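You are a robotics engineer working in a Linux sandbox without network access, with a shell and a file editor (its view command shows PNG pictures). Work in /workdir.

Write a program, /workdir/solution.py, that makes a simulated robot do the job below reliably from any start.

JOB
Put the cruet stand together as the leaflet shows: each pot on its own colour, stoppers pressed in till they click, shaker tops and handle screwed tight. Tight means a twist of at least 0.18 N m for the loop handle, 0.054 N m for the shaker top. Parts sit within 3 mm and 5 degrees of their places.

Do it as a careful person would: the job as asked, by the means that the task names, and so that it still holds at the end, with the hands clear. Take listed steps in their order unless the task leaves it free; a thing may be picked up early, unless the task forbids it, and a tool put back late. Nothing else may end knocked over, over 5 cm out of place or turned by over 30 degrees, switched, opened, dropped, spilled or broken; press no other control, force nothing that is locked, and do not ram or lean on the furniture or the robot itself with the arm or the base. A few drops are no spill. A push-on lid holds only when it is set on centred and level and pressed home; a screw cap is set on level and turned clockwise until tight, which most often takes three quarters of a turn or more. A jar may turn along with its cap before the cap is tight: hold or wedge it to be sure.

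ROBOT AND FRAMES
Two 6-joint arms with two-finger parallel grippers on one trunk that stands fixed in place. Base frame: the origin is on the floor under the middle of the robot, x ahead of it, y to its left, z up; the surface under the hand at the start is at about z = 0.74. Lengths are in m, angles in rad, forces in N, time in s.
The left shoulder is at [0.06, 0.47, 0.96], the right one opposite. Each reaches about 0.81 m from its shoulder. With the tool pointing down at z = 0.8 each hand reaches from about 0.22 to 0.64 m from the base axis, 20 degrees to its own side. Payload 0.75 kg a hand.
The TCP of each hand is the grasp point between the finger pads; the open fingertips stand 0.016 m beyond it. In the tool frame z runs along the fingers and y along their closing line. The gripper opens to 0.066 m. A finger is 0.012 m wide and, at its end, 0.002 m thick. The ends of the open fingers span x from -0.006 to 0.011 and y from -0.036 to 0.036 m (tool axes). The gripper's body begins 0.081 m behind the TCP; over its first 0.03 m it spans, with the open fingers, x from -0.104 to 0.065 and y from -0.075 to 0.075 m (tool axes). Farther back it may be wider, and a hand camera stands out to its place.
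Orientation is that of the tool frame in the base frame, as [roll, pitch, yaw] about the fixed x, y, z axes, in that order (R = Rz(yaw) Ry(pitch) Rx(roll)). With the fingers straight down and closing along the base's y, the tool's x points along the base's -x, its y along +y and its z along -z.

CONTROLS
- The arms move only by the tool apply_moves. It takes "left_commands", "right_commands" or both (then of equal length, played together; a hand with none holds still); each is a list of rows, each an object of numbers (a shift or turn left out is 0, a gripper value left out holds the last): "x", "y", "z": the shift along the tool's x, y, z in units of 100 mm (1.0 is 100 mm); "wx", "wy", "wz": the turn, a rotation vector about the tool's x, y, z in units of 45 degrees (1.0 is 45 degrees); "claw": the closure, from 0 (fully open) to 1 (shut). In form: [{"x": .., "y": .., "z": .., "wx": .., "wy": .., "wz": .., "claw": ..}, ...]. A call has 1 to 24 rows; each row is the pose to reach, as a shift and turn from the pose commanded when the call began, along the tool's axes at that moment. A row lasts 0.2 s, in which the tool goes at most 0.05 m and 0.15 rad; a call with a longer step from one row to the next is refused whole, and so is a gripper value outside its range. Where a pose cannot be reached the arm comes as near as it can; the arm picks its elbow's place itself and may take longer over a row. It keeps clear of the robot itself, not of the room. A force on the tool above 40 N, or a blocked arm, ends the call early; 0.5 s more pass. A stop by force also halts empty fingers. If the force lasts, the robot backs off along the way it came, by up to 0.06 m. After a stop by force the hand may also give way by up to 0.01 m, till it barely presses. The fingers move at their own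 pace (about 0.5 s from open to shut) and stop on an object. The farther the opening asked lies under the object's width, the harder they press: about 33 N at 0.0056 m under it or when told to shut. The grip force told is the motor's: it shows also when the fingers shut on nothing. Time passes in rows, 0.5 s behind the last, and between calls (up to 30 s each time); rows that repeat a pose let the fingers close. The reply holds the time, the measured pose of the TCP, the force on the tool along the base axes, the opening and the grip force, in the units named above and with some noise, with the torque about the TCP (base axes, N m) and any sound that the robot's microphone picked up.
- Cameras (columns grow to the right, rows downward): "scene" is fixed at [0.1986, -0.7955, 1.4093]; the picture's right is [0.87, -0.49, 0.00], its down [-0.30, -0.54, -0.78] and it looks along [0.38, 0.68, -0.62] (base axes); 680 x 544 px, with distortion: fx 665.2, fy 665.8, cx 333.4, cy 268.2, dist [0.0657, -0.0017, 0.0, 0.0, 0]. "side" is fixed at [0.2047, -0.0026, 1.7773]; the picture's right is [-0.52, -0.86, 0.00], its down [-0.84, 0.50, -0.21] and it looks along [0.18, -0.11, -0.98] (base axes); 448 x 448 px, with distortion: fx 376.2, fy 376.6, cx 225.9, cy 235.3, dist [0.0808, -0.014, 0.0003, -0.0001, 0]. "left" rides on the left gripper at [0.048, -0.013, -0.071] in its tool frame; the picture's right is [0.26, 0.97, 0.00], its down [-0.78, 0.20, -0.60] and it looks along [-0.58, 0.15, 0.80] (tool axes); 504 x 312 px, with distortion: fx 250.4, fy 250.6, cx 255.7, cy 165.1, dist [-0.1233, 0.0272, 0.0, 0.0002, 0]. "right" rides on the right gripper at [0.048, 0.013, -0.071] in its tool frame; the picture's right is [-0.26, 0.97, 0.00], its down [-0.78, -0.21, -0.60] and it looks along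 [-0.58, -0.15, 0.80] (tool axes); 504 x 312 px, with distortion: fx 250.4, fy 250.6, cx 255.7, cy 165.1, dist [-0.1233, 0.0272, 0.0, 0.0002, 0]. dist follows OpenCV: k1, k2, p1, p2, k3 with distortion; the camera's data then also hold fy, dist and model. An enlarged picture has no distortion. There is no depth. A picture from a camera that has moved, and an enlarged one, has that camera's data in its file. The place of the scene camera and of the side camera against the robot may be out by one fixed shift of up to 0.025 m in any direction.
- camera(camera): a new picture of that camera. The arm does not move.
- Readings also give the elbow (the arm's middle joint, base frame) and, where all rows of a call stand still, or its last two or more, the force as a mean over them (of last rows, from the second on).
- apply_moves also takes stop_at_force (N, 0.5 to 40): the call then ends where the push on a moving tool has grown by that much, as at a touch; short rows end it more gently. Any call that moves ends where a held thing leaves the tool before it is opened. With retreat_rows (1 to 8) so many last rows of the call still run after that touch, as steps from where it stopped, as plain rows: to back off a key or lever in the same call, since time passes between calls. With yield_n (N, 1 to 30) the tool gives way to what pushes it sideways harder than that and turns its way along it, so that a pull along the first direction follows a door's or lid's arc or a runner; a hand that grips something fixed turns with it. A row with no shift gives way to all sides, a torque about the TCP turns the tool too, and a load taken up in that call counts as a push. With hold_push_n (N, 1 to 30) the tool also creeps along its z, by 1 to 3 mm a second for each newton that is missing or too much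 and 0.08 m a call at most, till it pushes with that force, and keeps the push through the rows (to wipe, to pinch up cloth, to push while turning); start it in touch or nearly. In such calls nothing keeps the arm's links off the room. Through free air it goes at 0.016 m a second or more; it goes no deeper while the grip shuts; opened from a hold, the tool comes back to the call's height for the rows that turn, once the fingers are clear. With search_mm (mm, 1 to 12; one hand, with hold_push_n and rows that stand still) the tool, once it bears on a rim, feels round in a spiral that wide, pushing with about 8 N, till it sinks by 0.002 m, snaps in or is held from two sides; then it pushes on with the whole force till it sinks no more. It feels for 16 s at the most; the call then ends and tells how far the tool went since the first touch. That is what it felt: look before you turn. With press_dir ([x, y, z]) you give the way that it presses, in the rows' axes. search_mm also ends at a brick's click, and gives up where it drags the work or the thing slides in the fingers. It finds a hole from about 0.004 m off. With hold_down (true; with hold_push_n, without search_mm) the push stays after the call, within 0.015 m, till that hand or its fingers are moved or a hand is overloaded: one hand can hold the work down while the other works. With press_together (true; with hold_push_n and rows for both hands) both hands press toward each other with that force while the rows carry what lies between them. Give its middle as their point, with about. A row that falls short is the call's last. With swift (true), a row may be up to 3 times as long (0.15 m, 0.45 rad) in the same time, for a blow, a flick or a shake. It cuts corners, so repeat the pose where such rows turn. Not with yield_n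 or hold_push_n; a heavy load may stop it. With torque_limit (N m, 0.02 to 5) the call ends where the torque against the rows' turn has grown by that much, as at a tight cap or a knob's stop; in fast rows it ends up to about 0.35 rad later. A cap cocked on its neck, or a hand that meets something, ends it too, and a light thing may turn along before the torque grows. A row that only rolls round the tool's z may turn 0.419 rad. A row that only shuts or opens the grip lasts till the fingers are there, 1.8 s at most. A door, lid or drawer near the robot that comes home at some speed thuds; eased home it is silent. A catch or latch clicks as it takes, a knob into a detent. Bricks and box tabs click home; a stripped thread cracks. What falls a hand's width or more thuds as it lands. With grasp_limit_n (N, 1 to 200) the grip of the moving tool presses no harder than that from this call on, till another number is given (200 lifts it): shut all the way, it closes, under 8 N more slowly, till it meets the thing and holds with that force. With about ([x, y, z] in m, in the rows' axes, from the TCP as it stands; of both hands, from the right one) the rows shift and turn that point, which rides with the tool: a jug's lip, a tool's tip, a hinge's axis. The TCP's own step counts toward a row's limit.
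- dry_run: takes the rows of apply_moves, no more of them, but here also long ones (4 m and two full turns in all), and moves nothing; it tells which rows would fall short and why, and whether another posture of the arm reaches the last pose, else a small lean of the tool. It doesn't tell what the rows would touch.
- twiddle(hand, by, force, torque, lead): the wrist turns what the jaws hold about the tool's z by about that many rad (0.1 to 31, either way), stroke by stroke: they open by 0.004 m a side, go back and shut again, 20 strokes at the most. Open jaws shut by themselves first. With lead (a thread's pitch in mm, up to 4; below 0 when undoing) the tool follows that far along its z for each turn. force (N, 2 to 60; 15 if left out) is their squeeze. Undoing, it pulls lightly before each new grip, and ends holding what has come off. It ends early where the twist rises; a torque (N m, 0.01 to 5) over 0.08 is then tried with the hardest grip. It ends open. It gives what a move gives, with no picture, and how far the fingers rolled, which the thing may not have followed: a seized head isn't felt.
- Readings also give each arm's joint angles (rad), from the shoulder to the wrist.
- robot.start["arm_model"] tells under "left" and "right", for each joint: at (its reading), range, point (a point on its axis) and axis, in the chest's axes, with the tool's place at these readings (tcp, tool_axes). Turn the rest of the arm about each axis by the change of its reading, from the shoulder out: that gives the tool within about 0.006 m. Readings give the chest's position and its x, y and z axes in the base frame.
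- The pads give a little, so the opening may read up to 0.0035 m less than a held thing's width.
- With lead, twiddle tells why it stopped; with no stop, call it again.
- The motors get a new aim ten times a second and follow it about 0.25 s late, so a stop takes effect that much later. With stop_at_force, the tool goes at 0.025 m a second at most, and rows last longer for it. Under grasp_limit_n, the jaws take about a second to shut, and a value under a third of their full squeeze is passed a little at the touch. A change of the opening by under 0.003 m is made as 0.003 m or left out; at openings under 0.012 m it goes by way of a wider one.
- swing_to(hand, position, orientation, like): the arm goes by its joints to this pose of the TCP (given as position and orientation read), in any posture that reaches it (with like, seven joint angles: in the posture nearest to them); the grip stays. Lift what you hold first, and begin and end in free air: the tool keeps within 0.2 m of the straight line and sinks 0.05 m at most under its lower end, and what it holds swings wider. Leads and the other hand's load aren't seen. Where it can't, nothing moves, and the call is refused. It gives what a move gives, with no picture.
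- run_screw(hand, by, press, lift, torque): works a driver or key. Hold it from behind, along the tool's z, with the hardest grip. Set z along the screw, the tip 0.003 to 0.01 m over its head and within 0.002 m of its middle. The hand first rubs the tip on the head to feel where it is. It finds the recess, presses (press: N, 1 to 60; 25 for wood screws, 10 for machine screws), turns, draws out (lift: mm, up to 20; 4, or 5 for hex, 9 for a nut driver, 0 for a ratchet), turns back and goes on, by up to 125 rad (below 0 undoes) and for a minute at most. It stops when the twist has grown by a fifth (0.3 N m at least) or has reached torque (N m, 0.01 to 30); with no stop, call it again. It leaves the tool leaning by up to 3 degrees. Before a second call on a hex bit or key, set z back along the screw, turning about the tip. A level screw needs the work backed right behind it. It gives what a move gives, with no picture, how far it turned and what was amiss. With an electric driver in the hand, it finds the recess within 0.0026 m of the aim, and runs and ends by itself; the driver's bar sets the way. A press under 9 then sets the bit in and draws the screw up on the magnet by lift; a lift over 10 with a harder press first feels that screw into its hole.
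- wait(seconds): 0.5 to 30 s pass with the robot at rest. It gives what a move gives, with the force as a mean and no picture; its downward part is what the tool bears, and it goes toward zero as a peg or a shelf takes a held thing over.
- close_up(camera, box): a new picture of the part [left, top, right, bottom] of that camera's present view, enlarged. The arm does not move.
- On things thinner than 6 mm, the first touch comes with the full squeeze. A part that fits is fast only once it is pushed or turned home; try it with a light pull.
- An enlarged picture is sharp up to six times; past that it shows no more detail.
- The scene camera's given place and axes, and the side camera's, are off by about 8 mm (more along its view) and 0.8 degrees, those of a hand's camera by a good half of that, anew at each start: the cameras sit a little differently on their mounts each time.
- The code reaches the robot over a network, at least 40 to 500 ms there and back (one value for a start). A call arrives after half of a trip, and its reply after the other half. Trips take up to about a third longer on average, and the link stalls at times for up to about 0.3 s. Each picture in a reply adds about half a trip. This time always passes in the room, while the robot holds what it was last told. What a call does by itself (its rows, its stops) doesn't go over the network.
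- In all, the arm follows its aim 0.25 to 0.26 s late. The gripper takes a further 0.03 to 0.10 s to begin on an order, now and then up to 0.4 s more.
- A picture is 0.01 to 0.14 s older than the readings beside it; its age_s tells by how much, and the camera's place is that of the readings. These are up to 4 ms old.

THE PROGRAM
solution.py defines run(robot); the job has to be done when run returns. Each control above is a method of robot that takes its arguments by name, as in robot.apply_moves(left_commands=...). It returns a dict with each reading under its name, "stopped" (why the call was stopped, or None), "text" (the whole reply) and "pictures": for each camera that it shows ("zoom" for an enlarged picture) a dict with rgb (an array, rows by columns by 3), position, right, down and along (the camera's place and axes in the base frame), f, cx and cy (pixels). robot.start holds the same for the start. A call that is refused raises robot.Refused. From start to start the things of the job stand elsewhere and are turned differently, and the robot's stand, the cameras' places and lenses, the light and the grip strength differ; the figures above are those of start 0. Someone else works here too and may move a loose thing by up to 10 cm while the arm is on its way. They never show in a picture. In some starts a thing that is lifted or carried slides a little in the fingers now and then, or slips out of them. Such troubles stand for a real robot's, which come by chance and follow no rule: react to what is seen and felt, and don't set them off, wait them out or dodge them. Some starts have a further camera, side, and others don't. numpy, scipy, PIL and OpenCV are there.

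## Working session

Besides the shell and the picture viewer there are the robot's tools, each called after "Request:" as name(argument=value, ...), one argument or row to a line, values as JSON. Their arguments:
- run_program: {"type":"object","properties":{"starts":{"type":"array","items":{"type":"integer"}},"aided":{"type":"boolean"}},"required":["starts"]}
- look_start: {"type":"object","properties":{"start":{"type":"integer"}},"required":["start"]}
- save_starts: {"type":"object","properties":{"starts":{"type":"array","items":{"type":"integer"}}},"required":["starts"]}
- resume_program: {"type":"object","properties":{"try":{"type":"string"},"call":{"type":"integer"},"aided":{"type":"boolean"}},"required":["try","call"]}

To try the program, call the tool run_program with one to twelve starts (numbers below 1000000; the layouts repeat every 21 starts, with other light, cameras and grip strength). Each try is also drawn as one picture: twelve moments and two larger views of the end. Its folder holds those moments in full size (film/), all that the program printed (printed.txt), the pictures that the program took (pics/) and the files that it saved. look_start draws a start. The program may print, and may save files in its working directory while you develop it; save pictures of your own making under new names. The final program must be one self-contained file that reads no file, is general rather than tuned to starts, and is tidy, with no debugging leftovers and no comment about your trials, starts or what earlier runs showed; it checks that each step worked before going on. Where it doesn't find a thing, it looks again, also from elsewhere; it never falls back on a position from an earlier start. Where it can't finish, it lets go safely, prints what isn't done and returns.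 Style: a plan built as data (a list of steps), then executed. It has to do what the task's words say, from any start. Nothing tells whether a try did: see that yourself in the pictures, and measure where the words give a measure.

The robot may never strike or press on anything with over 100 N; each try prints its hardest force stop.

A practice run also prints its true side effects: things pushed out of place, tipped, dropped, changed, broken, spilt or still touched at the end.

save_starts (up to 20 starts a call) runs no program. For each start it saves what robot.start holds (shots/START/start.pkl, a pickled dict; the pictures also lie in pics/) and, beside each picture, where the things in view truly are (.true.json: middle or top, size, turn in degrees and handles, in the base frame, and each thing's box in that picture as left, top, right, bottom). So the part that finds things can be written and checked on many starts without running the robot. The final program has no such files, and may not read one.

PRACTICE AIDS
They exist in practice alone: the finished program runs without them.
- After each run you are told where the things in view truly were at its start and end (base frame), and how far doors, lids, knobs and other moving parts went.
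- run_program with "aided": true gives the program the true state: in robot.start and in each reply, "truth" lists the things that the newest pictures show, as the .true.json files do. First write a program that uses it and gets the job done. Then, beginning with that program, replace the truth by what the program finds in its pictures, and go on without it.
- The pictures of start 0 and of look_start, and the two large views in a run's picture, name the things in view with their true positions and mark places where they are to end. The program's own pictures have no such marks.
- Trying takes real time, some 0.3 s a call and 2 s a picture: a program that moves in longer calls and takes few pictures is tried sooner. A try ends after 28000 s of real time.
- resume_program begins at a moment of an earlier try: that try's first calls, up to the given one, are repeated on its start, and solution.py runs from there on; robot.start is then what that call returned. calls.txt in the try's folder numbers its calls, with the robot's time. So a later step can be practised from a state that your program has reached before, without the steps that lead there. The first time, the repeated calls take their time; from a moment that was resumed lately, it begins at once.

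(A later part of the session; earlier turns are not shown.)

View /workdir/tmp/m.png

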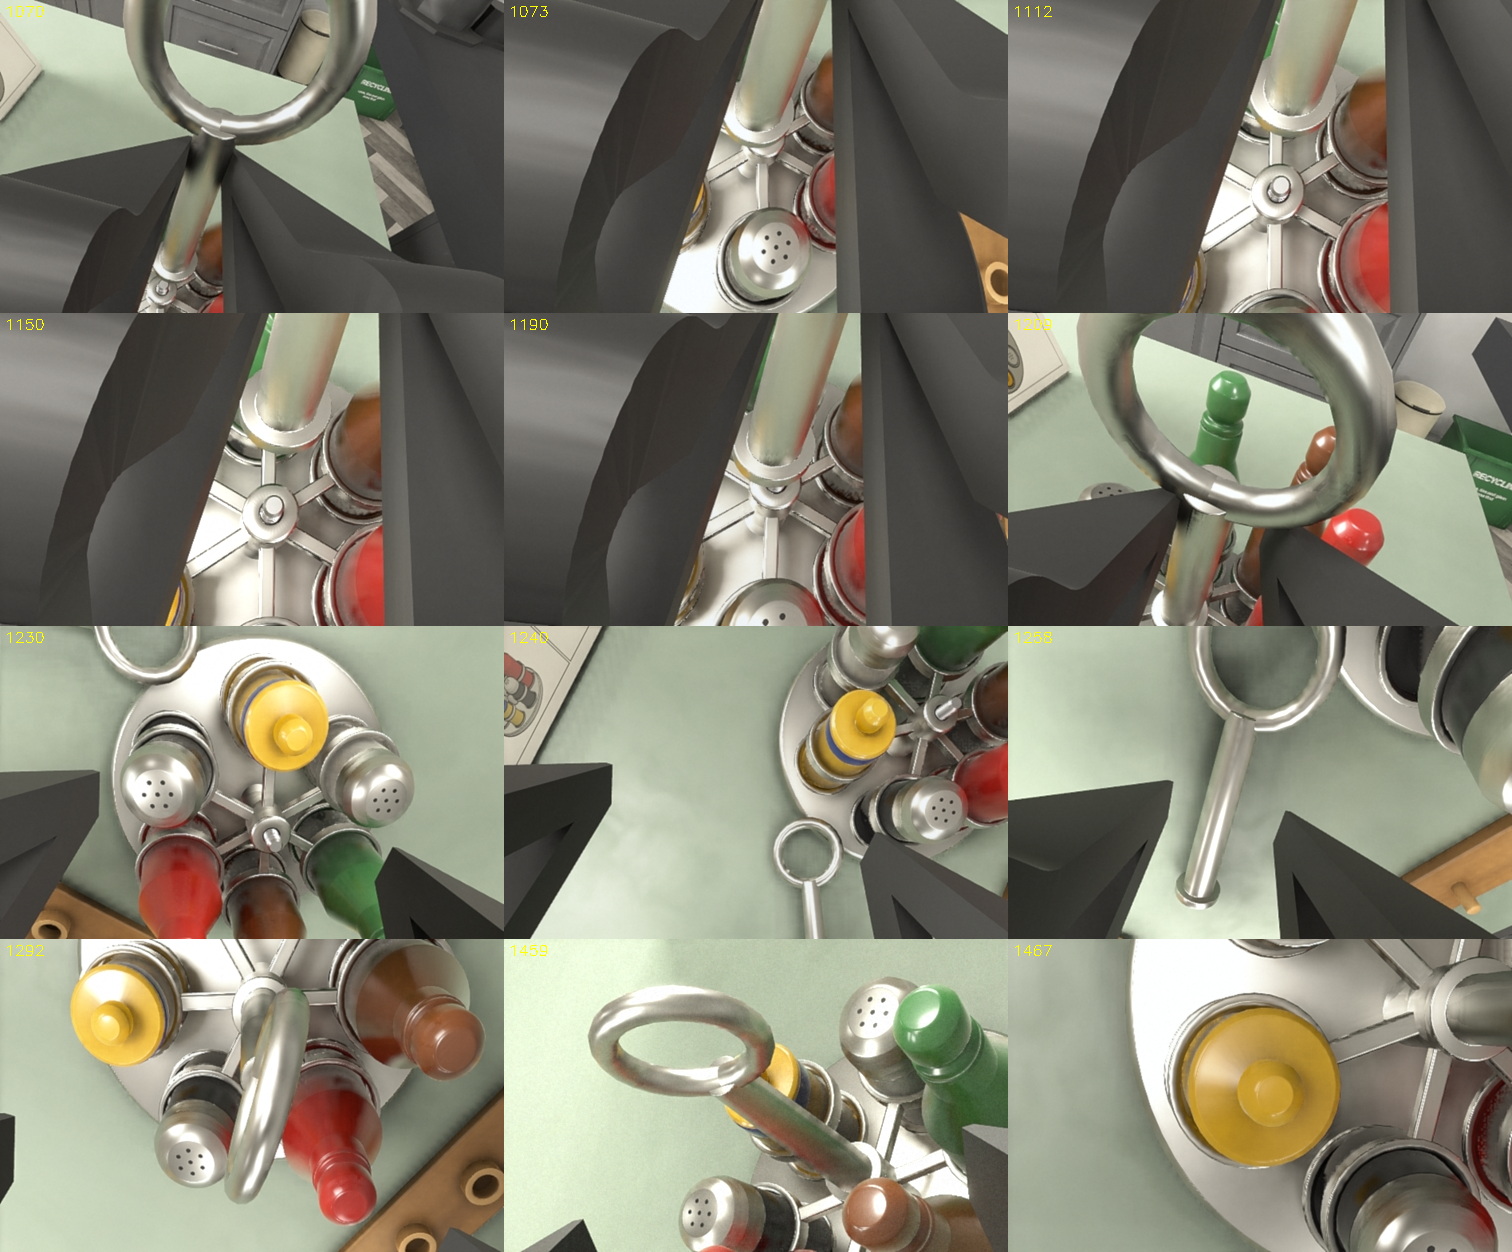

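```bash
cd /workdir; cat src/c_shape.py; cat src/d_view.py
```

```text
from b_arm import *


# -------------------------------------------------------------------- shapes

def thinned(rows, count):
    """About count of the rows, evenly spread but with no regular stride."""
    return rows[np.arange(len(rows)) * 0.618034 % 1 * len(rows) < count]


class Shape:
    """Turned pieces, each a profile of (radius, height) in mm that runs from the foot outward and up.

    A piece is (profile, frame, creases): creases lists the corners that show as a line."""

    def __init__(self, *pieces, lines=(), solids=(), step=1.6):
        self.shiny, self.round, self.flat = False, len(pieces) == 1, len(pieces) > 2
        rows, cones = [], []
        for profile, frame, creases in pieces:
            profile = np.array(profile, float)
            run = np.diff(profile, axis=0)
            normal = unit(run[:, ::-1] * (1, -1))
            closed = np.allclose(profile[0], profile[-1])
            for i, ((r, z), (dr, dz)) in enumerate(zip(profile, run)):
                cones.append(np.r_[frame[:3, 3], frame[:3, 2], np.array([r, z, dr, dz]) * MM])
                convex = run[i - 1, 0] * dz - run[i - 1, 1] * dr > 0
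                if r > 0 and (i or closed) and (convex or i in creases):
                    a = np.linspace(0, 2 * np.pi, int(2 * np.pi * r / step) + 6, endpoint=False)
                    rows.append(self.edge(frame, a, (r, z), None, normal[i - 1], normal[i], 0, i in creases))
                if normal[i, 0] > 0.05:
                    count = int(round(np.hypot(dr, dz) / step))
                    for t in (np.arange(count) + 0.5) / max(count, 1):
                        rows.append(self.edge(frame, np.arange(48) * np.pi / 24, profile[i] + t * run[i],
                                              unit(run[i]), normal[i], normal[i], np.pi / 48, False))
        for a, b in np.array(lines, float).reshape(-1, 2, 3):
            points = np.linspace(a, b, int(np.linalg.norm(b - a) / step) + 2)[1:-1] * MM
            rows.append(np.hstack([points, np.tile(np.r_[unit(b - a), EZ, EZ, 2], (len(points), 1))]))
        rows = np.vstack(rows)
        self.points, self.tangents, self.faces = rows[:, :3], rows[:, 3:6], rows[:, 6:12].reshape(-1, 2, 3)
        self.crease, self.ruled = rows[:, 12] > 0, rows[:, 12] > 1
        self.levels = (self.faces * self.points[:, None]).sum(2)
        self.cones = np.array(cones)
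        self.middle = EZ * (self.points[:, 2].min() + self.points[:, 2].max()) / 2
        self.radius = np.linalg.norm(self.points - self.middle, axis=1).max()
        walls = self.cones[self.cones[:, 9] > 1.1 * MM]
        self.solids = np.vstack([walls, np.reshape(solids, (-1, 10))])
        self.skin = self.points[np.unique(np.round(self.points / (self.radius / 6)), axis=0, return_index=True)[1]]
        inward = np.where(self.ruled[:, None], self.middle - self.points, -self.faces.sum(1))
        self.core = thinned(self.points + min(4 * MM, self.radius / 5) * unit(inward), 24)

    @staticmethod
    def edge(frame, a, at, along, before, after, half, crease):
        def swept(v, angle):
            return np.stack([v[0] * np.cos(angle), v[0] * np.sin(angle), v[1] + 0 * angle], 1) @ frame[:3, :3].T
        tangent = swept((1, 0), a + np.pi / 2) if along is None else swept(along, a)
        return np.hstack([swept(at, a) * MM + frame[:3, 3], tangent, swept(before, a - half),
                          swept(after, a + half), np.full((len(a), 1), crease)])

    def outline(self, eye, up):
        """Points and tangents of the edges that show from eye, in the shape's own frame."""
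        facing = self.faces @ eye - self.levels
        front = facing > 0
        marked = (front[:, 0] != front[:, 1]) | (self.crease & front.any(1))
        if self.shiny:
            # Where polished metal mirrors the table it hardly shows; what shows is the part that mirrors the room.
            bright = front & (2 * facing * (self.faces @ up) > ((eye - self.points) @ up)[:, None])
            marked = (bright[:, 0] != bright[:, 1]) | self.ruled
        pick = thinned(np.flatnonzero(marked), 600)
        pick = pick[~self.hides(eye, self.points[pick] + 0.15 * MM * unit(self.faces[pick].sum(1)))]
        return self.points[pick], self.tangents[pick]

    def rests(self):
        """The poses in which the shape can stay put on the table, with its middle over the origin."""
        if self.flat:
            return [np.eye(4)]
        section = (self.points - self.middle)[:, ::2]
        hull, poses = section[ConvexHull(section).vertices], []
        for a, b in zip(hull, np.roll(hull, 1, 0)):
            along = unit(b - a)
            down = unit(a - (a @ along) * along)
            if down[0] > -1e-3 and a @ along < -2 * MM and b @ along > 2 * MM:
                poses.append(pose((0, 0, a @ down), EY * np.arctan2(down[0], -down[1])) @ pose(-self.middle))
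        return sorted(poses, key=lean)

    def leaning(self, angle):
        """The shape tipped by this angle, with its middle over the origin and its lowest point on the table."""
        T = spin(EY, angle) @ pose(-self.middle)
        return raised(T, -carry(T, self.points)[:, 2].min())

    def polished(self):
        twin = copy.copy(self)
        twin.shiny = True
        return twin

    def hides(self, eye, points):
        length = np.linalg.norm(points - eye, axis=1)[:, None]
        ray = (points - eye) / length
        start, axis = eye - self.cones[:, :3], self.cones[:, 3:6]
        r0, z0, dr, dz = self.cones[:, 6:].T
        height, climb = (start * axis).sum(1), ray @ axis.T
        u0, u1 = r0 * dz + dr * (height - z0), dr * climb
        rr, rd, dd = (start ** 2).sum(1) - height ** 2, ray @ start.T - height * climb, 1 - climb ** 2
        a, b, c = dz ** 2 * dd - u1 ** 2, dz ** 2 * rd - u0 * u1, dz ** 2 * rr - u0 ** 2
        flat = np.abs(dz) < 1e-9
        square = np.where(flat, 0, b * b - a * c)
        hit = np.zeros(len(points), bool)
        for sign in (1, -1):
            t = (sign * np.sqrt(np.abs(square)) - b) / np.where(np.abs(a) < 1e-20, 1e-20, a)
            r, z = np.sqrt(np.abs(rr + 2 * t * rd + t * t * dd)) - r0, height + t * climb - z0
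            share = (r * dr + z * dz) / (dr * dr + dz * dz)
            hit |= ((square >= 0) & (t > 0) & (t < length - 0.5 * MM) & (np.abs(share - 0.5) <= 0.5)
                    & (np.abs(r * dz - z * dr) < 1e-8)).any(1)
        return hit


def piece(profile, creases=(), at=(0, 0, 0), turn=(0, 0, 0)):
    return profile, pose(np.array(at) * MM, turn), creases


def rod(start, end, radius):
    way = np.subtract(end, start)
    return np.r_[np.array(start) * MM, unit(way), radius * MM, 0, 0, np.linalg.norm(way) * MM]


def around(index, radius=56.0):
    return radius * np.cos(index * np.pi / 3), radius * np.sin(index * np.pi / 3), 0


def finger_skin():
    """Points round a finger, in the tool frame and counted from its pad."""
    sections = np.array([(-75, -27, 36, 9, 35), (-57, -27, 39, 8, 32), (-48, -25, 30, 8, 29), (-34, -20, 24.5, 6, 22),
                         (-8, -10.5, 15, 4, 11), (16, -4, 7.5, 1.5, 2.5)])
    points = []
    for z in np.r_[-75:-8:9, -8:17:4]:
        back, front, inner, outer = (np.interp(z, sections[:, 0], column) for column in sections.T[1:])
        across = np.interp((0, 0.1, 0.3, 0.55, 0.8, 0.98, 1), (0, 1), (back, front))
        points += [(x, y, z) for x, y in zip(across, np.r_[inner, outer * np.array([0.7, 1, 1, 1, 0.75]), 1.5])]
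    return np.array(points) * MM


FINGER_SKIN = finger_skin()
# The finger as the camera sees it: two convex pieces between three rings of corners.
FINGER_RINGS = np.array([[(-5, 0, 16), (-3, 2.5, 16), (8, 2.5, 16), (7, 0, 16)],
                         [(-12, 2, -14), (-8, 12, -14), (14, 17, -14), (16, 1, -14)],
                         [(-25, 6, -52), (-20, 29, -52), (24, 34, -52), (28, 8, -52)]]) * MM
FINGER_FACES = [ConvexHull(np.vstack(FINGER_RINGS[k:k + 2])).equations for k in range(2)]
WELLS = ('brown', 'green', 'white', 'yellow', 'black', 'red')
WELL_RADIUS = (22.2, 22.2, 19.2, 19.2, 19.2, 22.2)
LOOP_HEIGHT = 117
BOARD = np.array([(99.8, 25.8, 9.5), (-99.8, 25.8, 9.5), (-99.8, -25.8, 9.5), (99.8, -25.8, 9.5)])
# Place along the board, radius and height of the rest's peg and of its sockets.
KNOBS = ((-76.2, 3.8, 29.5), (-24, 10.9, 22), (26, 10.9, 22), (76, 10.9, 22))
TUBE = np.stack([21 + 4 * np.cos(np.arange(21) * np.pi / 10), 4 * np.sin(np.arange(21) * np.pi / 10)], 1).round(9)
SHAPES = {
    'base': Shape(piece([(0, 0), (85.45, 0), (85.45, 11), (84.45, 12), (0, 12)]),
                  piece([(4, 12), (4, 73), (3, 74), (0, 74)]),
                  *[piece([(r + 1.4, 16), (r + 0.1, 14), (0, 14)], (1,), around(i)) for i, r in enumerate(WELL_RADIUS)],
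                  step=2.5),
    'gallery': Shape(piece([(0, 0), (10.5, 0), (10.5, 19.2), (9.7, 20), (5.4, 20), (4.6, 19.2), (4.6, 2)], (5,)),
                     *[piece([(r + 0.3, 0), (r + 2.65, 0), (r + 2.65, 7.3), (r + 2.45, 7.5), (r + 0.9, 7.5),
                              (r + 0.3, 6.9), (r + 0.3, 0)], (), around(i)) for i, r in enumerate(WELL_RADIUS)],
                     lines=[carry(spin(EZ, i * np.pi / 3), np.array([(10, y, 7), (53 - r, y, 7)]))
                            for i, r in enumerate(WELL_RADIUS) for y in (-2.8, 2.8)],
                     solids=[rod((0, 0, 3.5), np.add(around(i, 36), (0, 0, 3.5)), 3.5) for i in range(6)], step=2.5),
    'collar': Shape(piece([(4.6, 1.3), (5.9, 0), (9.15, 0), (10, 0.85), (10, 29.15), (9.15, 30), (5.9, 30), (4.6, 28.7),
                           (4.6, 1.3)], (0, 3, 4, 7)), step=1.2),
    'cruet': Shape(piece([(0, 0), (20.3, 0), (21.1, 0.8), (21.1, 69), (10.95, 91.6), (10.95, 107.4), (10.35, 108),
                          (8, 108), (7.1, 107.1), (7.1, 80)], (8,))),
    'shaker': Shape(piece([(0, 0), (16.9, 0), (18.1, 1.2), (18.1, 51.8), (17.2, 52.6), (14.3, 52.6), (14.3, 60),
                           (13.3, 61), (11.4, 61), (11.1, 60.7), (11.1, 30)], (9,))),
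    'crock': Shape(piece([(0, 0), (17.1, 0), (18.1, 1), (18.1, 51.7), (17.8, 52), (15.5, 52), (14.75, 51.25),
                          (14.75, 4)], (6,))),
    'liner': Shape(piece([(0, 0), (12.85, 0), (14.1, 1.25), (14.1, 42), (18, 42), (18, 50.6), (17.6, 51), (12.15, 51),
                          (11, 49.85), (11, 4)], (8,))),
    'lid': Shape(piece([(0, 0), (10.2, 0), (10.2, 6.4), (18.1, 6.4), (18.1, 8.9), (5.3, 11), (7.1, 14.3), (7.1, 23.4),
                        (3.9, 27), (0, 27)], (8,)), step=1.2),
    'top': Shape(piece([(0, 0), (18.05, 0), (18.05, 10.15), (15.6, 16.4), (10.1, 20), (0, 20)], (3, 4)), step=1.2),
    'stopper': Shape(piece([(0, 0), (4.9, 0), (6.35, 1.45), (6.35, 11.1), (9.75, 11.1), (10.45, 11.8), (10.45, 14.1),
                            (9.75, 14.8), (7.1, 14.8), (10, 20.1), (10, 30.1), (6.2, 35), (0, 35)], (11,)), step=1),
    'handle': Shape(piece([(0, 0), (12, 0), (12.2, 0.2), (12.2, 4.8), (12, 5), (8.5, 5), (6.55, 96), (0, 96)]),
                    piece(TUBE, (), (0, 0, LOOP_HEIGHT), EY * np.pi / 2),
                    solids=[rod((-4, 0, LOOP_HEIGHT), (4, 0, LOOP_HEIGHT), 22)]),
    'rest': Shape(*[piece([(r, 9.5), (r, h), (7, h), (7, 9.5)], (1, 2), (x, 0, 0)) for x, r, h in KNOBS[1:]],
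                  *[piece([(r, 9.5), (r, h), (0, h)], (), (x, 0, 0)) for x, r, h in KNOBS[:1]],
                  lines=np.stack([BOARD, np.roll(BOARD, 1, 0)], 1), step=2.5,
                  solids=[rod((-100, y, 5), (100, y, 5), 5.5) for y in np.linspace(-21.5, 21.5, 6)]),
}
from c_shape import *


# -------------------------------------------------------------------- vision

class View:
    """A hand camera's picture, with the joint readings and finger gap it was taken at."""

    def __init__(self, picture, arm, reading=None):
        self.arm, self.gap = arm, arm.gap + 1.5 * MM * bool(arm.load)
        self.rgb = picture['rgb']
        self.number = getattr(arm.robot, 'n', 0)  # dev
        self.size = np.array(self.rgb.shape[1::-1])
        self.focal = np.array([picture['f'], picture.get('fy', picture['f'])])
        self.centre = np.array([picture['cx'], picture['cy']])
        self.bend = np.array(picture.get('dist', (0, 0))[:2])
        told = camera_frame(picture) @ np.linalg.inv(arm.told_mount)
        self.reading = refine(SHOULDER[arm.side], arm.reading, told) if reading is None else reading
        self.refresh()

    def refresh(self):
        self.tool = self.arm.place(self.reading + self.arm.offset)
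        self.frame = self.tool @ self.arm.mount
        self.eye = self.frame[:3, 3]
        self.veil = self.finger_depths()
        return self

    def finger_depths(self):
        """For each 4 x 4 block of pixels, how far off the finger is that shows there; infinite where none does."""
        pixels = np.dstack(np.meshgrid(*(np.arange(2, n + 3, 4) for n in self.size)))
        flat = straight = (pixels - self.centre) / self.focal
        for _ in range(4):
            r2 = (straight ** 2).sum(-1, keepdims=True)
            straight = flat / (1 + self.bend[0] * r2 + self.bend[1] * r2 ** 2)
        mount, depths = self.arm.mount, np.full(flat.shape[:2], np.inf)
        rays = unit(np.dstack([straight, np.ones(depths.shape)])).reshape(-1, 3) @ mount[:3, :3].T
        for mirror in ((1, 1, 1), (1, -1, 1)):
            for faces in FINGER_FACES:
                ahead = 0.3 * MM - faces @ np.append((mount[:3, 3] - self.arm.pads) * mirror - self.gap / 2 * EY, 1)
                pace = (faces[:, :3] * mirror / ahead[:, None]).astype(np.float32) @ rays.T.astype(np.float32)
                enter, leave = pace[ahead < 0].min(0, initial=9e9), pace[ahead > 0].max(0, initial=0)
                hits = np.where(enter > leave, 1 / np.maximum(enter, 1e-9), np.inf)
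                depths = np.minimum(depths, hits.reshape(depths.shape))
        return ndimage.minimum_filter(depths, 3)

    def project(self, points):
        q = (points - self.eye) @ self.frame[:3, :3]
        flat = q[..., :2] / np.maximum(q[..., 2:], 0.2 * np.abs(q[..., :2]).sum(-1, keepdims=True) + 1e-6)
        r2 = np.minimum((flat ** 2).sum(-1, keepdims=True), 2)
        return flat * (1 + self.bend[0] * r2 + self.bend[1] * r2 ** 2) * self.focal + self.centre

    def pixel(self, point):
        """The length that a pixel spans at this point."""
        return max((point - self.eye) @ self.frame[:3, 2], 0.02) / self.focal[0]

    def clear(self, uv, border=3, depth=np.inf):
        """Which pixels lie in the picture, with no finger nearer than depth."""
        cell = np.clip(uv, 0, self.size - 1).astype(int) // 4
        inside = ((uv >= border) & (uv < self.size - 1 - border)).all(-1)
        return inside & (self.veil[cell[..., 1], cell[..., 0]] >= depth)

    def shows(self, points):
        return self.clear(self.project(points), depth=np.linalg.norm(points - self.eye, axis=-1))

    @functools.lru_cache(40)
    def tones(self, shiny):
        """The picture with colour stressed over brightness; for polished metal, hardly anything but colour."""
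        if shiny:
< truncated lines 256-321 >
...inalg.norm(carry(poses[0], shape.skin) - view.eye, axis=1).min(), []
    for T in poses:
        points, tangents = view.outline(shape, T, others)
        use = view.shows(carry(T, points)) if nearest < 0.11 else np.ones(len(points), bool)
        if use.sum() >= 12:
            traces.append((T, points[use].mean(0), len(points), *view.trace(T, points[use], tangents[use])))
    if not traces:
        return []
    pixel = view.pixel(carry(traces[0][0], traces[0][1][None])[0])
    scale = min(1, pixel / max(0.5 * MM, min(shape.radius, nearest / 2) / 60))
    shift, every = int(reach / pixel * scale) + 1, np.vstack([trace[3] for trace in traces])
    low, high = np.clip([every.min(0), every.max(0)], -0.3 * view.size, 1.3 * view.size)
    size = ((high - low) * scale).astype(int) + 2
    grid = np.dstack(np.meshgrid(*(np.arange(-shift, n + shift) / scale for n in size))) + low
    patch = sample(cv2.GaussianBlur(view.tones(shape.shiny), (0, 0), 0.45 / scale), grid)
    clear = view.clear(grid, depth=nearest).astype(np.float32)
    field = cv2.GaussianBlur(edge_field(patch) * clear[..., None], (0, 0), 0.8)
    found = []
    for T, anchor, whole, uv, normal in traces:
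        col, row = np.clip(np.round((uv - low) * scale).astype(int), 0, size - 1).T
        stencil, angle = np.zeros((*size[::-1], 3), np.float32), 2 * heading(normal)
        np.add.at(stencil, (row, col), np.stack([np.cos(angle), np.sin(angle), 1 + 0 * angle], 1))
        shown = cv2.matchTemplate(clear, stencil[..., 2].copy(), cv2.TM_CCORR)
        score = cv2.matchTemplate(field, stencil[..., :2].copy(), cv2.TM_CCORR) / (0.7 * shown + 0.3 * whole)
        _, best, _, where = cv2.minMaxLoc(score)
        point, lever = carry(T, anchor[None]), T[:3, :3] @ np.hstack([np.eye(3), np.cross(np.eye(3), anchor).T])
        J = (view.project(point + 1e-5 * np.eye(3)) - view.project(point)).T / 1e-5
        play = lever @ doubt @ lever.T
        lift = play @ J.T @ np.linalg.inv(J @ play @ J.T + 1e-3 * np.eye(2))
        want = view.project(point)[0] + (np.array(where) - shift) / scale
        for _ in range(3):
            T = pose(lift @ (want - view.project(carry(T, anchor[None]))[0])) @ T
        found.append((best, T))
    return sorted(found, key=lambda entry: -entry[0])


def nearest_edges(image, uv, normal, reach, blur):
    """Distance along each normal to the most likely edge, and how clear that edge is (0 to 1)."""
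    pace = blur / 2
    t = np.arange(-int(reach / pace) - 6, int(reach / pace) + 7) * pace
    tangent = normal[:, ::-1] * (1, -1)
    across = uv[:, None] + normal[:, None] * t[:, None]
    left, middle, right = (sample(image, across + tangent[:, None] * k * blur) for k in (-1.5, 0, 1.5))
    slope = ndimage.gaussian_filter1d((left + middle + right) / 3, 1.6, axis=1, order=1) * 2
    askew = np.linalg.norm(ndimage.gaussian_filter1d(right - left, 1.6, axis=1), axis=2) / 3
    strength = np.linalg.norm(slope, axis=2)
    inner = strength[:, 1:-1]
    peak = (inner > strength[:, :-2]) & (inner >= strength[:, 2:]) & (np.abs(t[1:-1]) <= reach)
    clarity = inner ** 2 / (inner ** 2 + 2 * askew[:, 1:-1] ** 2 + 12)
    merit = peak * clarity * inner ** 0.4 * np.exp(-(t[1:-1] / reach) ** 2)
    rows, best = np.arange(len(uv)), merit.argmax(1)
    a, b, c = (strength[rows, best + k] for k in range(3))
    offset = t[best + 1] + pace * np.clip(0.5 * (a - c) / np.minimum(a - 2 * b + c, -1e-6), -0.5, 0.5)
    return offset, (peak * clarity)[rows, best]


class Fit:
    """A shape's pose drawn onto the edges of a picture, held near a prior with the given covariance.

    share is the part of the outline that is in view, and support the part of that which lies on clear edges."""

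    def __init__(self, view, shape, T, doubt, others=(), prior=None, reach=2.5 * MM):
        prior, image, firmness = T if prior is None else prior, view.tones(shape.shiny), np.linalg.inv(doubt)
        pixel = view.pixel(carry(T, shape.middle[None])[0])
        blur, finest = max(1, 0.22 * MM / pixel), max(2.2, 0.55 * MM / pixel)
        self.view, self.pose, self.support, self.share, self.length = view, T, 0, 0, 0
        self.weight, self.pull = np.zeros((6, 6)), np.zeros(6)
        for turn, span in enumerate(np.geomspace(max(reach / pixel, finest), finest, 6)):
            if turn % 3 == 0:
                points, tangents = view.outline(shape, T)
                free = view.unhidden(carry(T, points), others)
            uv, normal = view.trace(T, points, tangents)
            use = free & view.shows(carry(T, points))
            if use.sum() < 12:
                return
            offset, clarity = nearest_edges(image, uv[use], normal[use], span, blur)
            J = np.einsum('nij,ni->nj', view.motion(T, points[use]), normal[use])
            noise = (span / 3) ** 2 * max(1, use.sum() / 40)
            change, drift = np.zeros(6), gap_between(prior, T)
            for _ in range(4):
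                weight = clarity / (1 + ((offset - J @ change) / (0.45 * span)) ** 2) ** 2 / noise
                normal_matrix, pull = J.T * weight @ J, J.T * weight @ offset
                change = np.linalg.solve(normal_matrix + firmness, pull - firmness @ drift)
            T = T @ nudge(change)
        self.pose, self.weight, self.pull = T, normal_matrix, pull - normal_matrix @ change
        self.share, self.length = use.mean(), use.sum()
        self.support = np.mean(clarity * np.exp(-((offset - J @ change) / (0.7 * finest)) ** 2))
        self.detail = points[use], uv[use], normal[use], offset - J @ change, weight * noise, J  # dev


def triangulate(views, shape, T, doubt, others, reaches=(4 * MM, 2 * MM)):
    """The pose that suits several pictures at once, and how well their edges support it."""
    prior = T
    for reach in reaches:
        firmness = np.linalg.inv(doubt)
        pull = firmness @ gap_between(T, prior)
        for fit in [Fit(view, shape, T, doubt, others, prior, reach) for view in views]:
            soften = np.linalg.inv(np.eye(6) + fit.weight * np.repeat([0.6 * MM, 0.4 * DEG], 3) ** 2)
            firmness = firmness + soften @ fit.weight
            pull = pull + soften @ (fit.weight @ gap_between(T, fit.pose) + fit.pull)
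        T = T @ nudge(np.linalg.solve(firmness, pull))
    play = np.diag(np.repeat([0.5 * MM, 0.3 * DEG], 3) ** 2)
    checks = [Fit(view, shape, T, play, others, reach=MM) for view in views]
    shown = sum(fit.share for fit in checks)
    return T, sum(fit.support * fit.share for fit in checks) / (shown + 0.2)


# Red over green, blue over green, and brightness against the table, as logarithms.
TINTS = {'green': (-0.32, -0.36, -0.25), 'brown': (0.31, -0.22, -0.6), 'red': (0.8, -0.1, -0.75),
         'yellow': (0.2, -0.78, -0.15), 'blue': (-0.13, 0.44, -0.9), 'white': (0.02, -0.05, 0.1),
         'black': (0.01, -0.05, -0.9), 'metal': (0.025, -0.06, 0), 'wood': (0.28, -0.42, -0.1)}


def tinted(views, points, colour):
    """How well the pictures agree (0 to 1) that these points lie in something of this colour."""
    usual = np.array(TINTS[colour])
    firmness = np.linalg.inv(np.diag([0.07, 0.08, 0.3]) ** 2 + np.outer(usual, usual) * 0.3 ** 2)
    total, weight = 0, 0.02
    for view in views:
        off = sample(view.tints, view.project(points).reshape(1, -1, 2)).reshape(points.shape) - usual - view.arm.cast
        merit = view.merit(points)
        total, weight = total + merit * np.exp(-(off @ firmness * off).sum(-1) / 8), weight + merit
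    return total / weight


class Atlas:
    """Pictures laid together onto level planes, where the edges that truly lie at that height add up.

    The edges of known things are left out."""

    def __init__(self, views, cell=2 * MM, known=()):
        self.masks, self.cell, self.layers = {view: view.uncovered(known) for view in views}, cell, {}
        coarse = [np.arange(low, high, 8 * cell) for low, high in ((0.17, 0.84), (-0.66, 0.72))]
        self.grid = np.stack(np.meshgrid(*coarse, TABLE, indexing='ij'), -1)[:, :, 0]
        self.corner = self.grid[0, 0] - (3.5 * cell, 3.5 * cell, 0)

    def layer(self, height):
        if height not in self.layers:
            total = np.zeros((8 * self.grid.shape[0], 8 * self.grid.shape[1], 3), np.float32)
            for view, mask in self.masks.items():
                points = self.grid + height * EZ
                merit = view.merit(points).astype(np.float32)
                if merit.max() > 0.03:
                    part = ndimage.find_objects(ndimage.binary_dilation(merit > 0.03).astype(int))[0]
                    uv, merit = (cv2.resize(a[part], None, fx=8, fy=8) for a in (view.project(points), merit))
                    blur = 0.4 * self.cell / view.pixel(points[part].mean((0, 1)))
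                    field = edge_field(sample(cv2.GaussianBlur(view.tones(False), (0, 0), blur), uv))
                    weight = (merit * view.clear(uv, 4) * sample(mask, uv))[..., None]
                    total[tuple(slice(8 * s.start, 8 * s.stop) for s in part)] += np.dstack([field * weight, weight])
            self.layers[height] = cv2.GaussianBlur(total[..., :2] / (total[..., 2:] + 0.15), (0, 0), 0.7)
        return self.layers[height]

    def peaks(self, shape, poses, count):
        """Shift each pose over the table; returns the best scores and poses, one for each place."""
        size, best, which = int(shape.radius / self.cell) + 2, -1, 0
        for index, T in enumerate(poses):
            points, tangents = shape.outline((10 * EZ - T[:3, 3]) @ T[:3, :3], T[2, :3])
            points, angle = carry(T, points), -2 * heading(tangents @ T[:3, :3].T)
            cells, score = np.round(points[:, :2] / self.cell).astype(int) + size, 0
            steps = np.round(4 * np.log(points[:, 2].clip(6 * MM) + 0.012))
            for step in np.unique(steps):
                own, stencil = steps == step, np.zeros((2 * size + 1, 2 * size + 1, 2), np.float32)
                np.add.at(stencil, tuple(cells[own].T), np.stack([np.cos(angle[own]), np.sin(angle[own])], 1))
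                if own.mean() > 0.08:
                    field = self.layer(round(points[own, 2].mean() / 0.004) * 0.004)
                    field = cv2.copyMakeBorder(field, *[size] * 4, cv2.BORDER_CONSTANT)
                    score = score + cv2.matchTemplate(field, stencil, cv2.TM_CCORR) / len(points)
            best, which = np.maximum(best, score), np.where(score > best, index, which)
        cells = np.argwhere(best == cv2.dilate(best, np.ones((9, 9))))
        cells = cells[np.argsort(-best[tuple(cells.T)])[:count]]
        shifts = self.corner + np.pad(cells * self.cell, ((0, 0), (0, 1)))
        return best[tuple(cells.T)], pose(shifts) @ np.array(poses)[which[tuple(cells.T)]]


# --------------------------------------------------------------- calibration

class Spot:
    """Where a thing lies, for as long as it is not moved."""

    def __init__(self, T, spread):
        self.pose, self.prior, self.spread = T, T, np.array(spread, float)


class Rig:
    """Joint offsets, camera mounts and all spots, solved together from every fit so far."""

    def __init__(self, arms):
        self.arms, self.sights, self.misfit = arms, [], None
        # Errors that turn the hand leave the TCP nearly in place, so some of them go together.
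        ties = np.eye(15)
        ties[0, 3], ties[6, [1, 2, 4]], ties[7, 3], ties[8, [1, 2]] = 0.315, (-0.18, -0.35, -0.2), 0.04, -0.26
        spread = np.r_[np.array([0.15, 0.3, 0.4, 3.5, 2.5, 3.5]) * DEG, np.array([1.3, 1.7, 1.4, 4, 4, 7]) * MM,
                       [0.35 * DEG] * 3]
        self.prior = np.kron(np.eye(2), ties.T / spread ** 2 @ ties)

    def add(self, spot, fit):
        view = fit.view
        floor = np.repeat([0.15 * MM + 0.0006 * np.linalg.norm(fit.pose[:3, 3] - view.eye), 0.15 * DEG], 3)
        soften = np.linalg.inv(np.eye(6) + fit.weight * floor ** 2)
        weight = soften @ fit.weight
        shift = np.linalg.solve(fit.weight + np.diag(np.repeat([0.02, 0.3], 3) ** -2.), fit.pull)
        self.sights.append((spot, view.arm.side, view.reading, np.linalg.inv(view.frame) @ fit.pose, weight, shift))

    def solve(self, rounds=2):
        spots = list({id(sight[0]): sight[0] for sight in self.sights}.values())
        index = np.array([spots.index(sight[0]) for sight in self.sights])
        sides, readings, seen, weights, shifts = (np.array([sight[k] for sight in self.sights]) for k in range(1, 6))
        poses, priors = np.array([s.pose for s in spots]), np.array([s.prior for s in spots])
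        firmness = np.array([s.spread for s in spots]) ** -2.
        for _ in range(rounds):
            J, miss = np.zeros((len(index), 6, 30)), np.zeros((len(index), 6))
            for k, arm in enumerate(self.arms):
                own = np.flatnonzero(sides == arm.side)
                if len(own):
                    tool, axes, points = forward(arm.shoulder, readings[own] + arm.offset)
                    camera, T = tool @ arm.mount, poses[index[own]]
                    lens = np.swapaxes(camera[:, :3, :3], 1, 2)
                    turn = np.concatenate([axes, 0 * lens, 0 * lens, lens], 1)
                    pivot = np.concatenate([points, np.repeat(camera[:, None, :3, 3], 9, 1)], 1)
                    move = np.cross(turn, T[:, None, :3, 3] - pivot)
                    move[:, 6:9], move[:, 9:12] = np.eye(3), lens
                    twist = np.concatenate([move @ T[:, :3, :3], turn @ T[:, :3, :3]], 2)
                    J[own, :, 15 * k:15 * k + 15] = -np.swapaxes(twist, 1, 2)
                    miss[own] = gap_between(camera @ seen[own], T) - shifts[own]
            errors, drift = np.concatenate([arm.errors for arm in self.arms]), gap_between(priors, poses)
            trust = np.ones(len(index))
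            for _ in range(5):
                W = weights * trust[:, None, None]
                WJ, Wm = W @ J, np.einsum('nij,nj->ni', W, miss)
                own, link, pull = firmness[:, :, None] * np.eye(6), np.zeros((len(spots), 6, 30)), firmness * drift
                for total, terms in ((own, W), (link, WJ), (pull, Wm)):
                    np.add.at(total, index, terms)
                own = np.linalg.inv(own)
                through = (own @ link).reshape(-1, 30)
                normal = J.reshape(-1, 30).T @ WJ.reshape(-1, 30) + self.prior - link.reshape(-1, 30).T @ through
                slope = J.reshape(-1, 30).T @ Wm.ravel() + self.prior @ errors - through.T @ pull.ravel()
                change = -np.linalg.solve(normal, slope)
                moves = -np.einsum('nij,nj->ni', own, pull + link @ change)
                left = miss + J @ change + moves[index]
                self.misfit = np.einsum('ni,nij,nj->n', left, weights, left)
                trust = 1 / (1 + self.misfit / 10)
            poses = poses @ nudge(moves)
            for arm, part in zip(self.arms, change.reshape(2, -1)):
                arm.errors += part
        for spot, T in zip(spots, poses):
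            spot.pose = T
```

```bash
cd /workdir; ls; wc -l src/*; cmp solution.py tmp/final_043.py && echo same
```

```text
__pycache__
dev
pics
runs
shots
solution.py
src
start0
tmp
      0 src/__pycache__
    154 src/a_math.py
    193 src/b_arm.py
    187 src/c_shape.py
    379 src/d_view.py
    136 src/e_plan.py
    145 src/f_bench.py
    394 src/f_scout.py
    509 src/g_hands.py
    394 src/h_job.py
   2491 total
same
```

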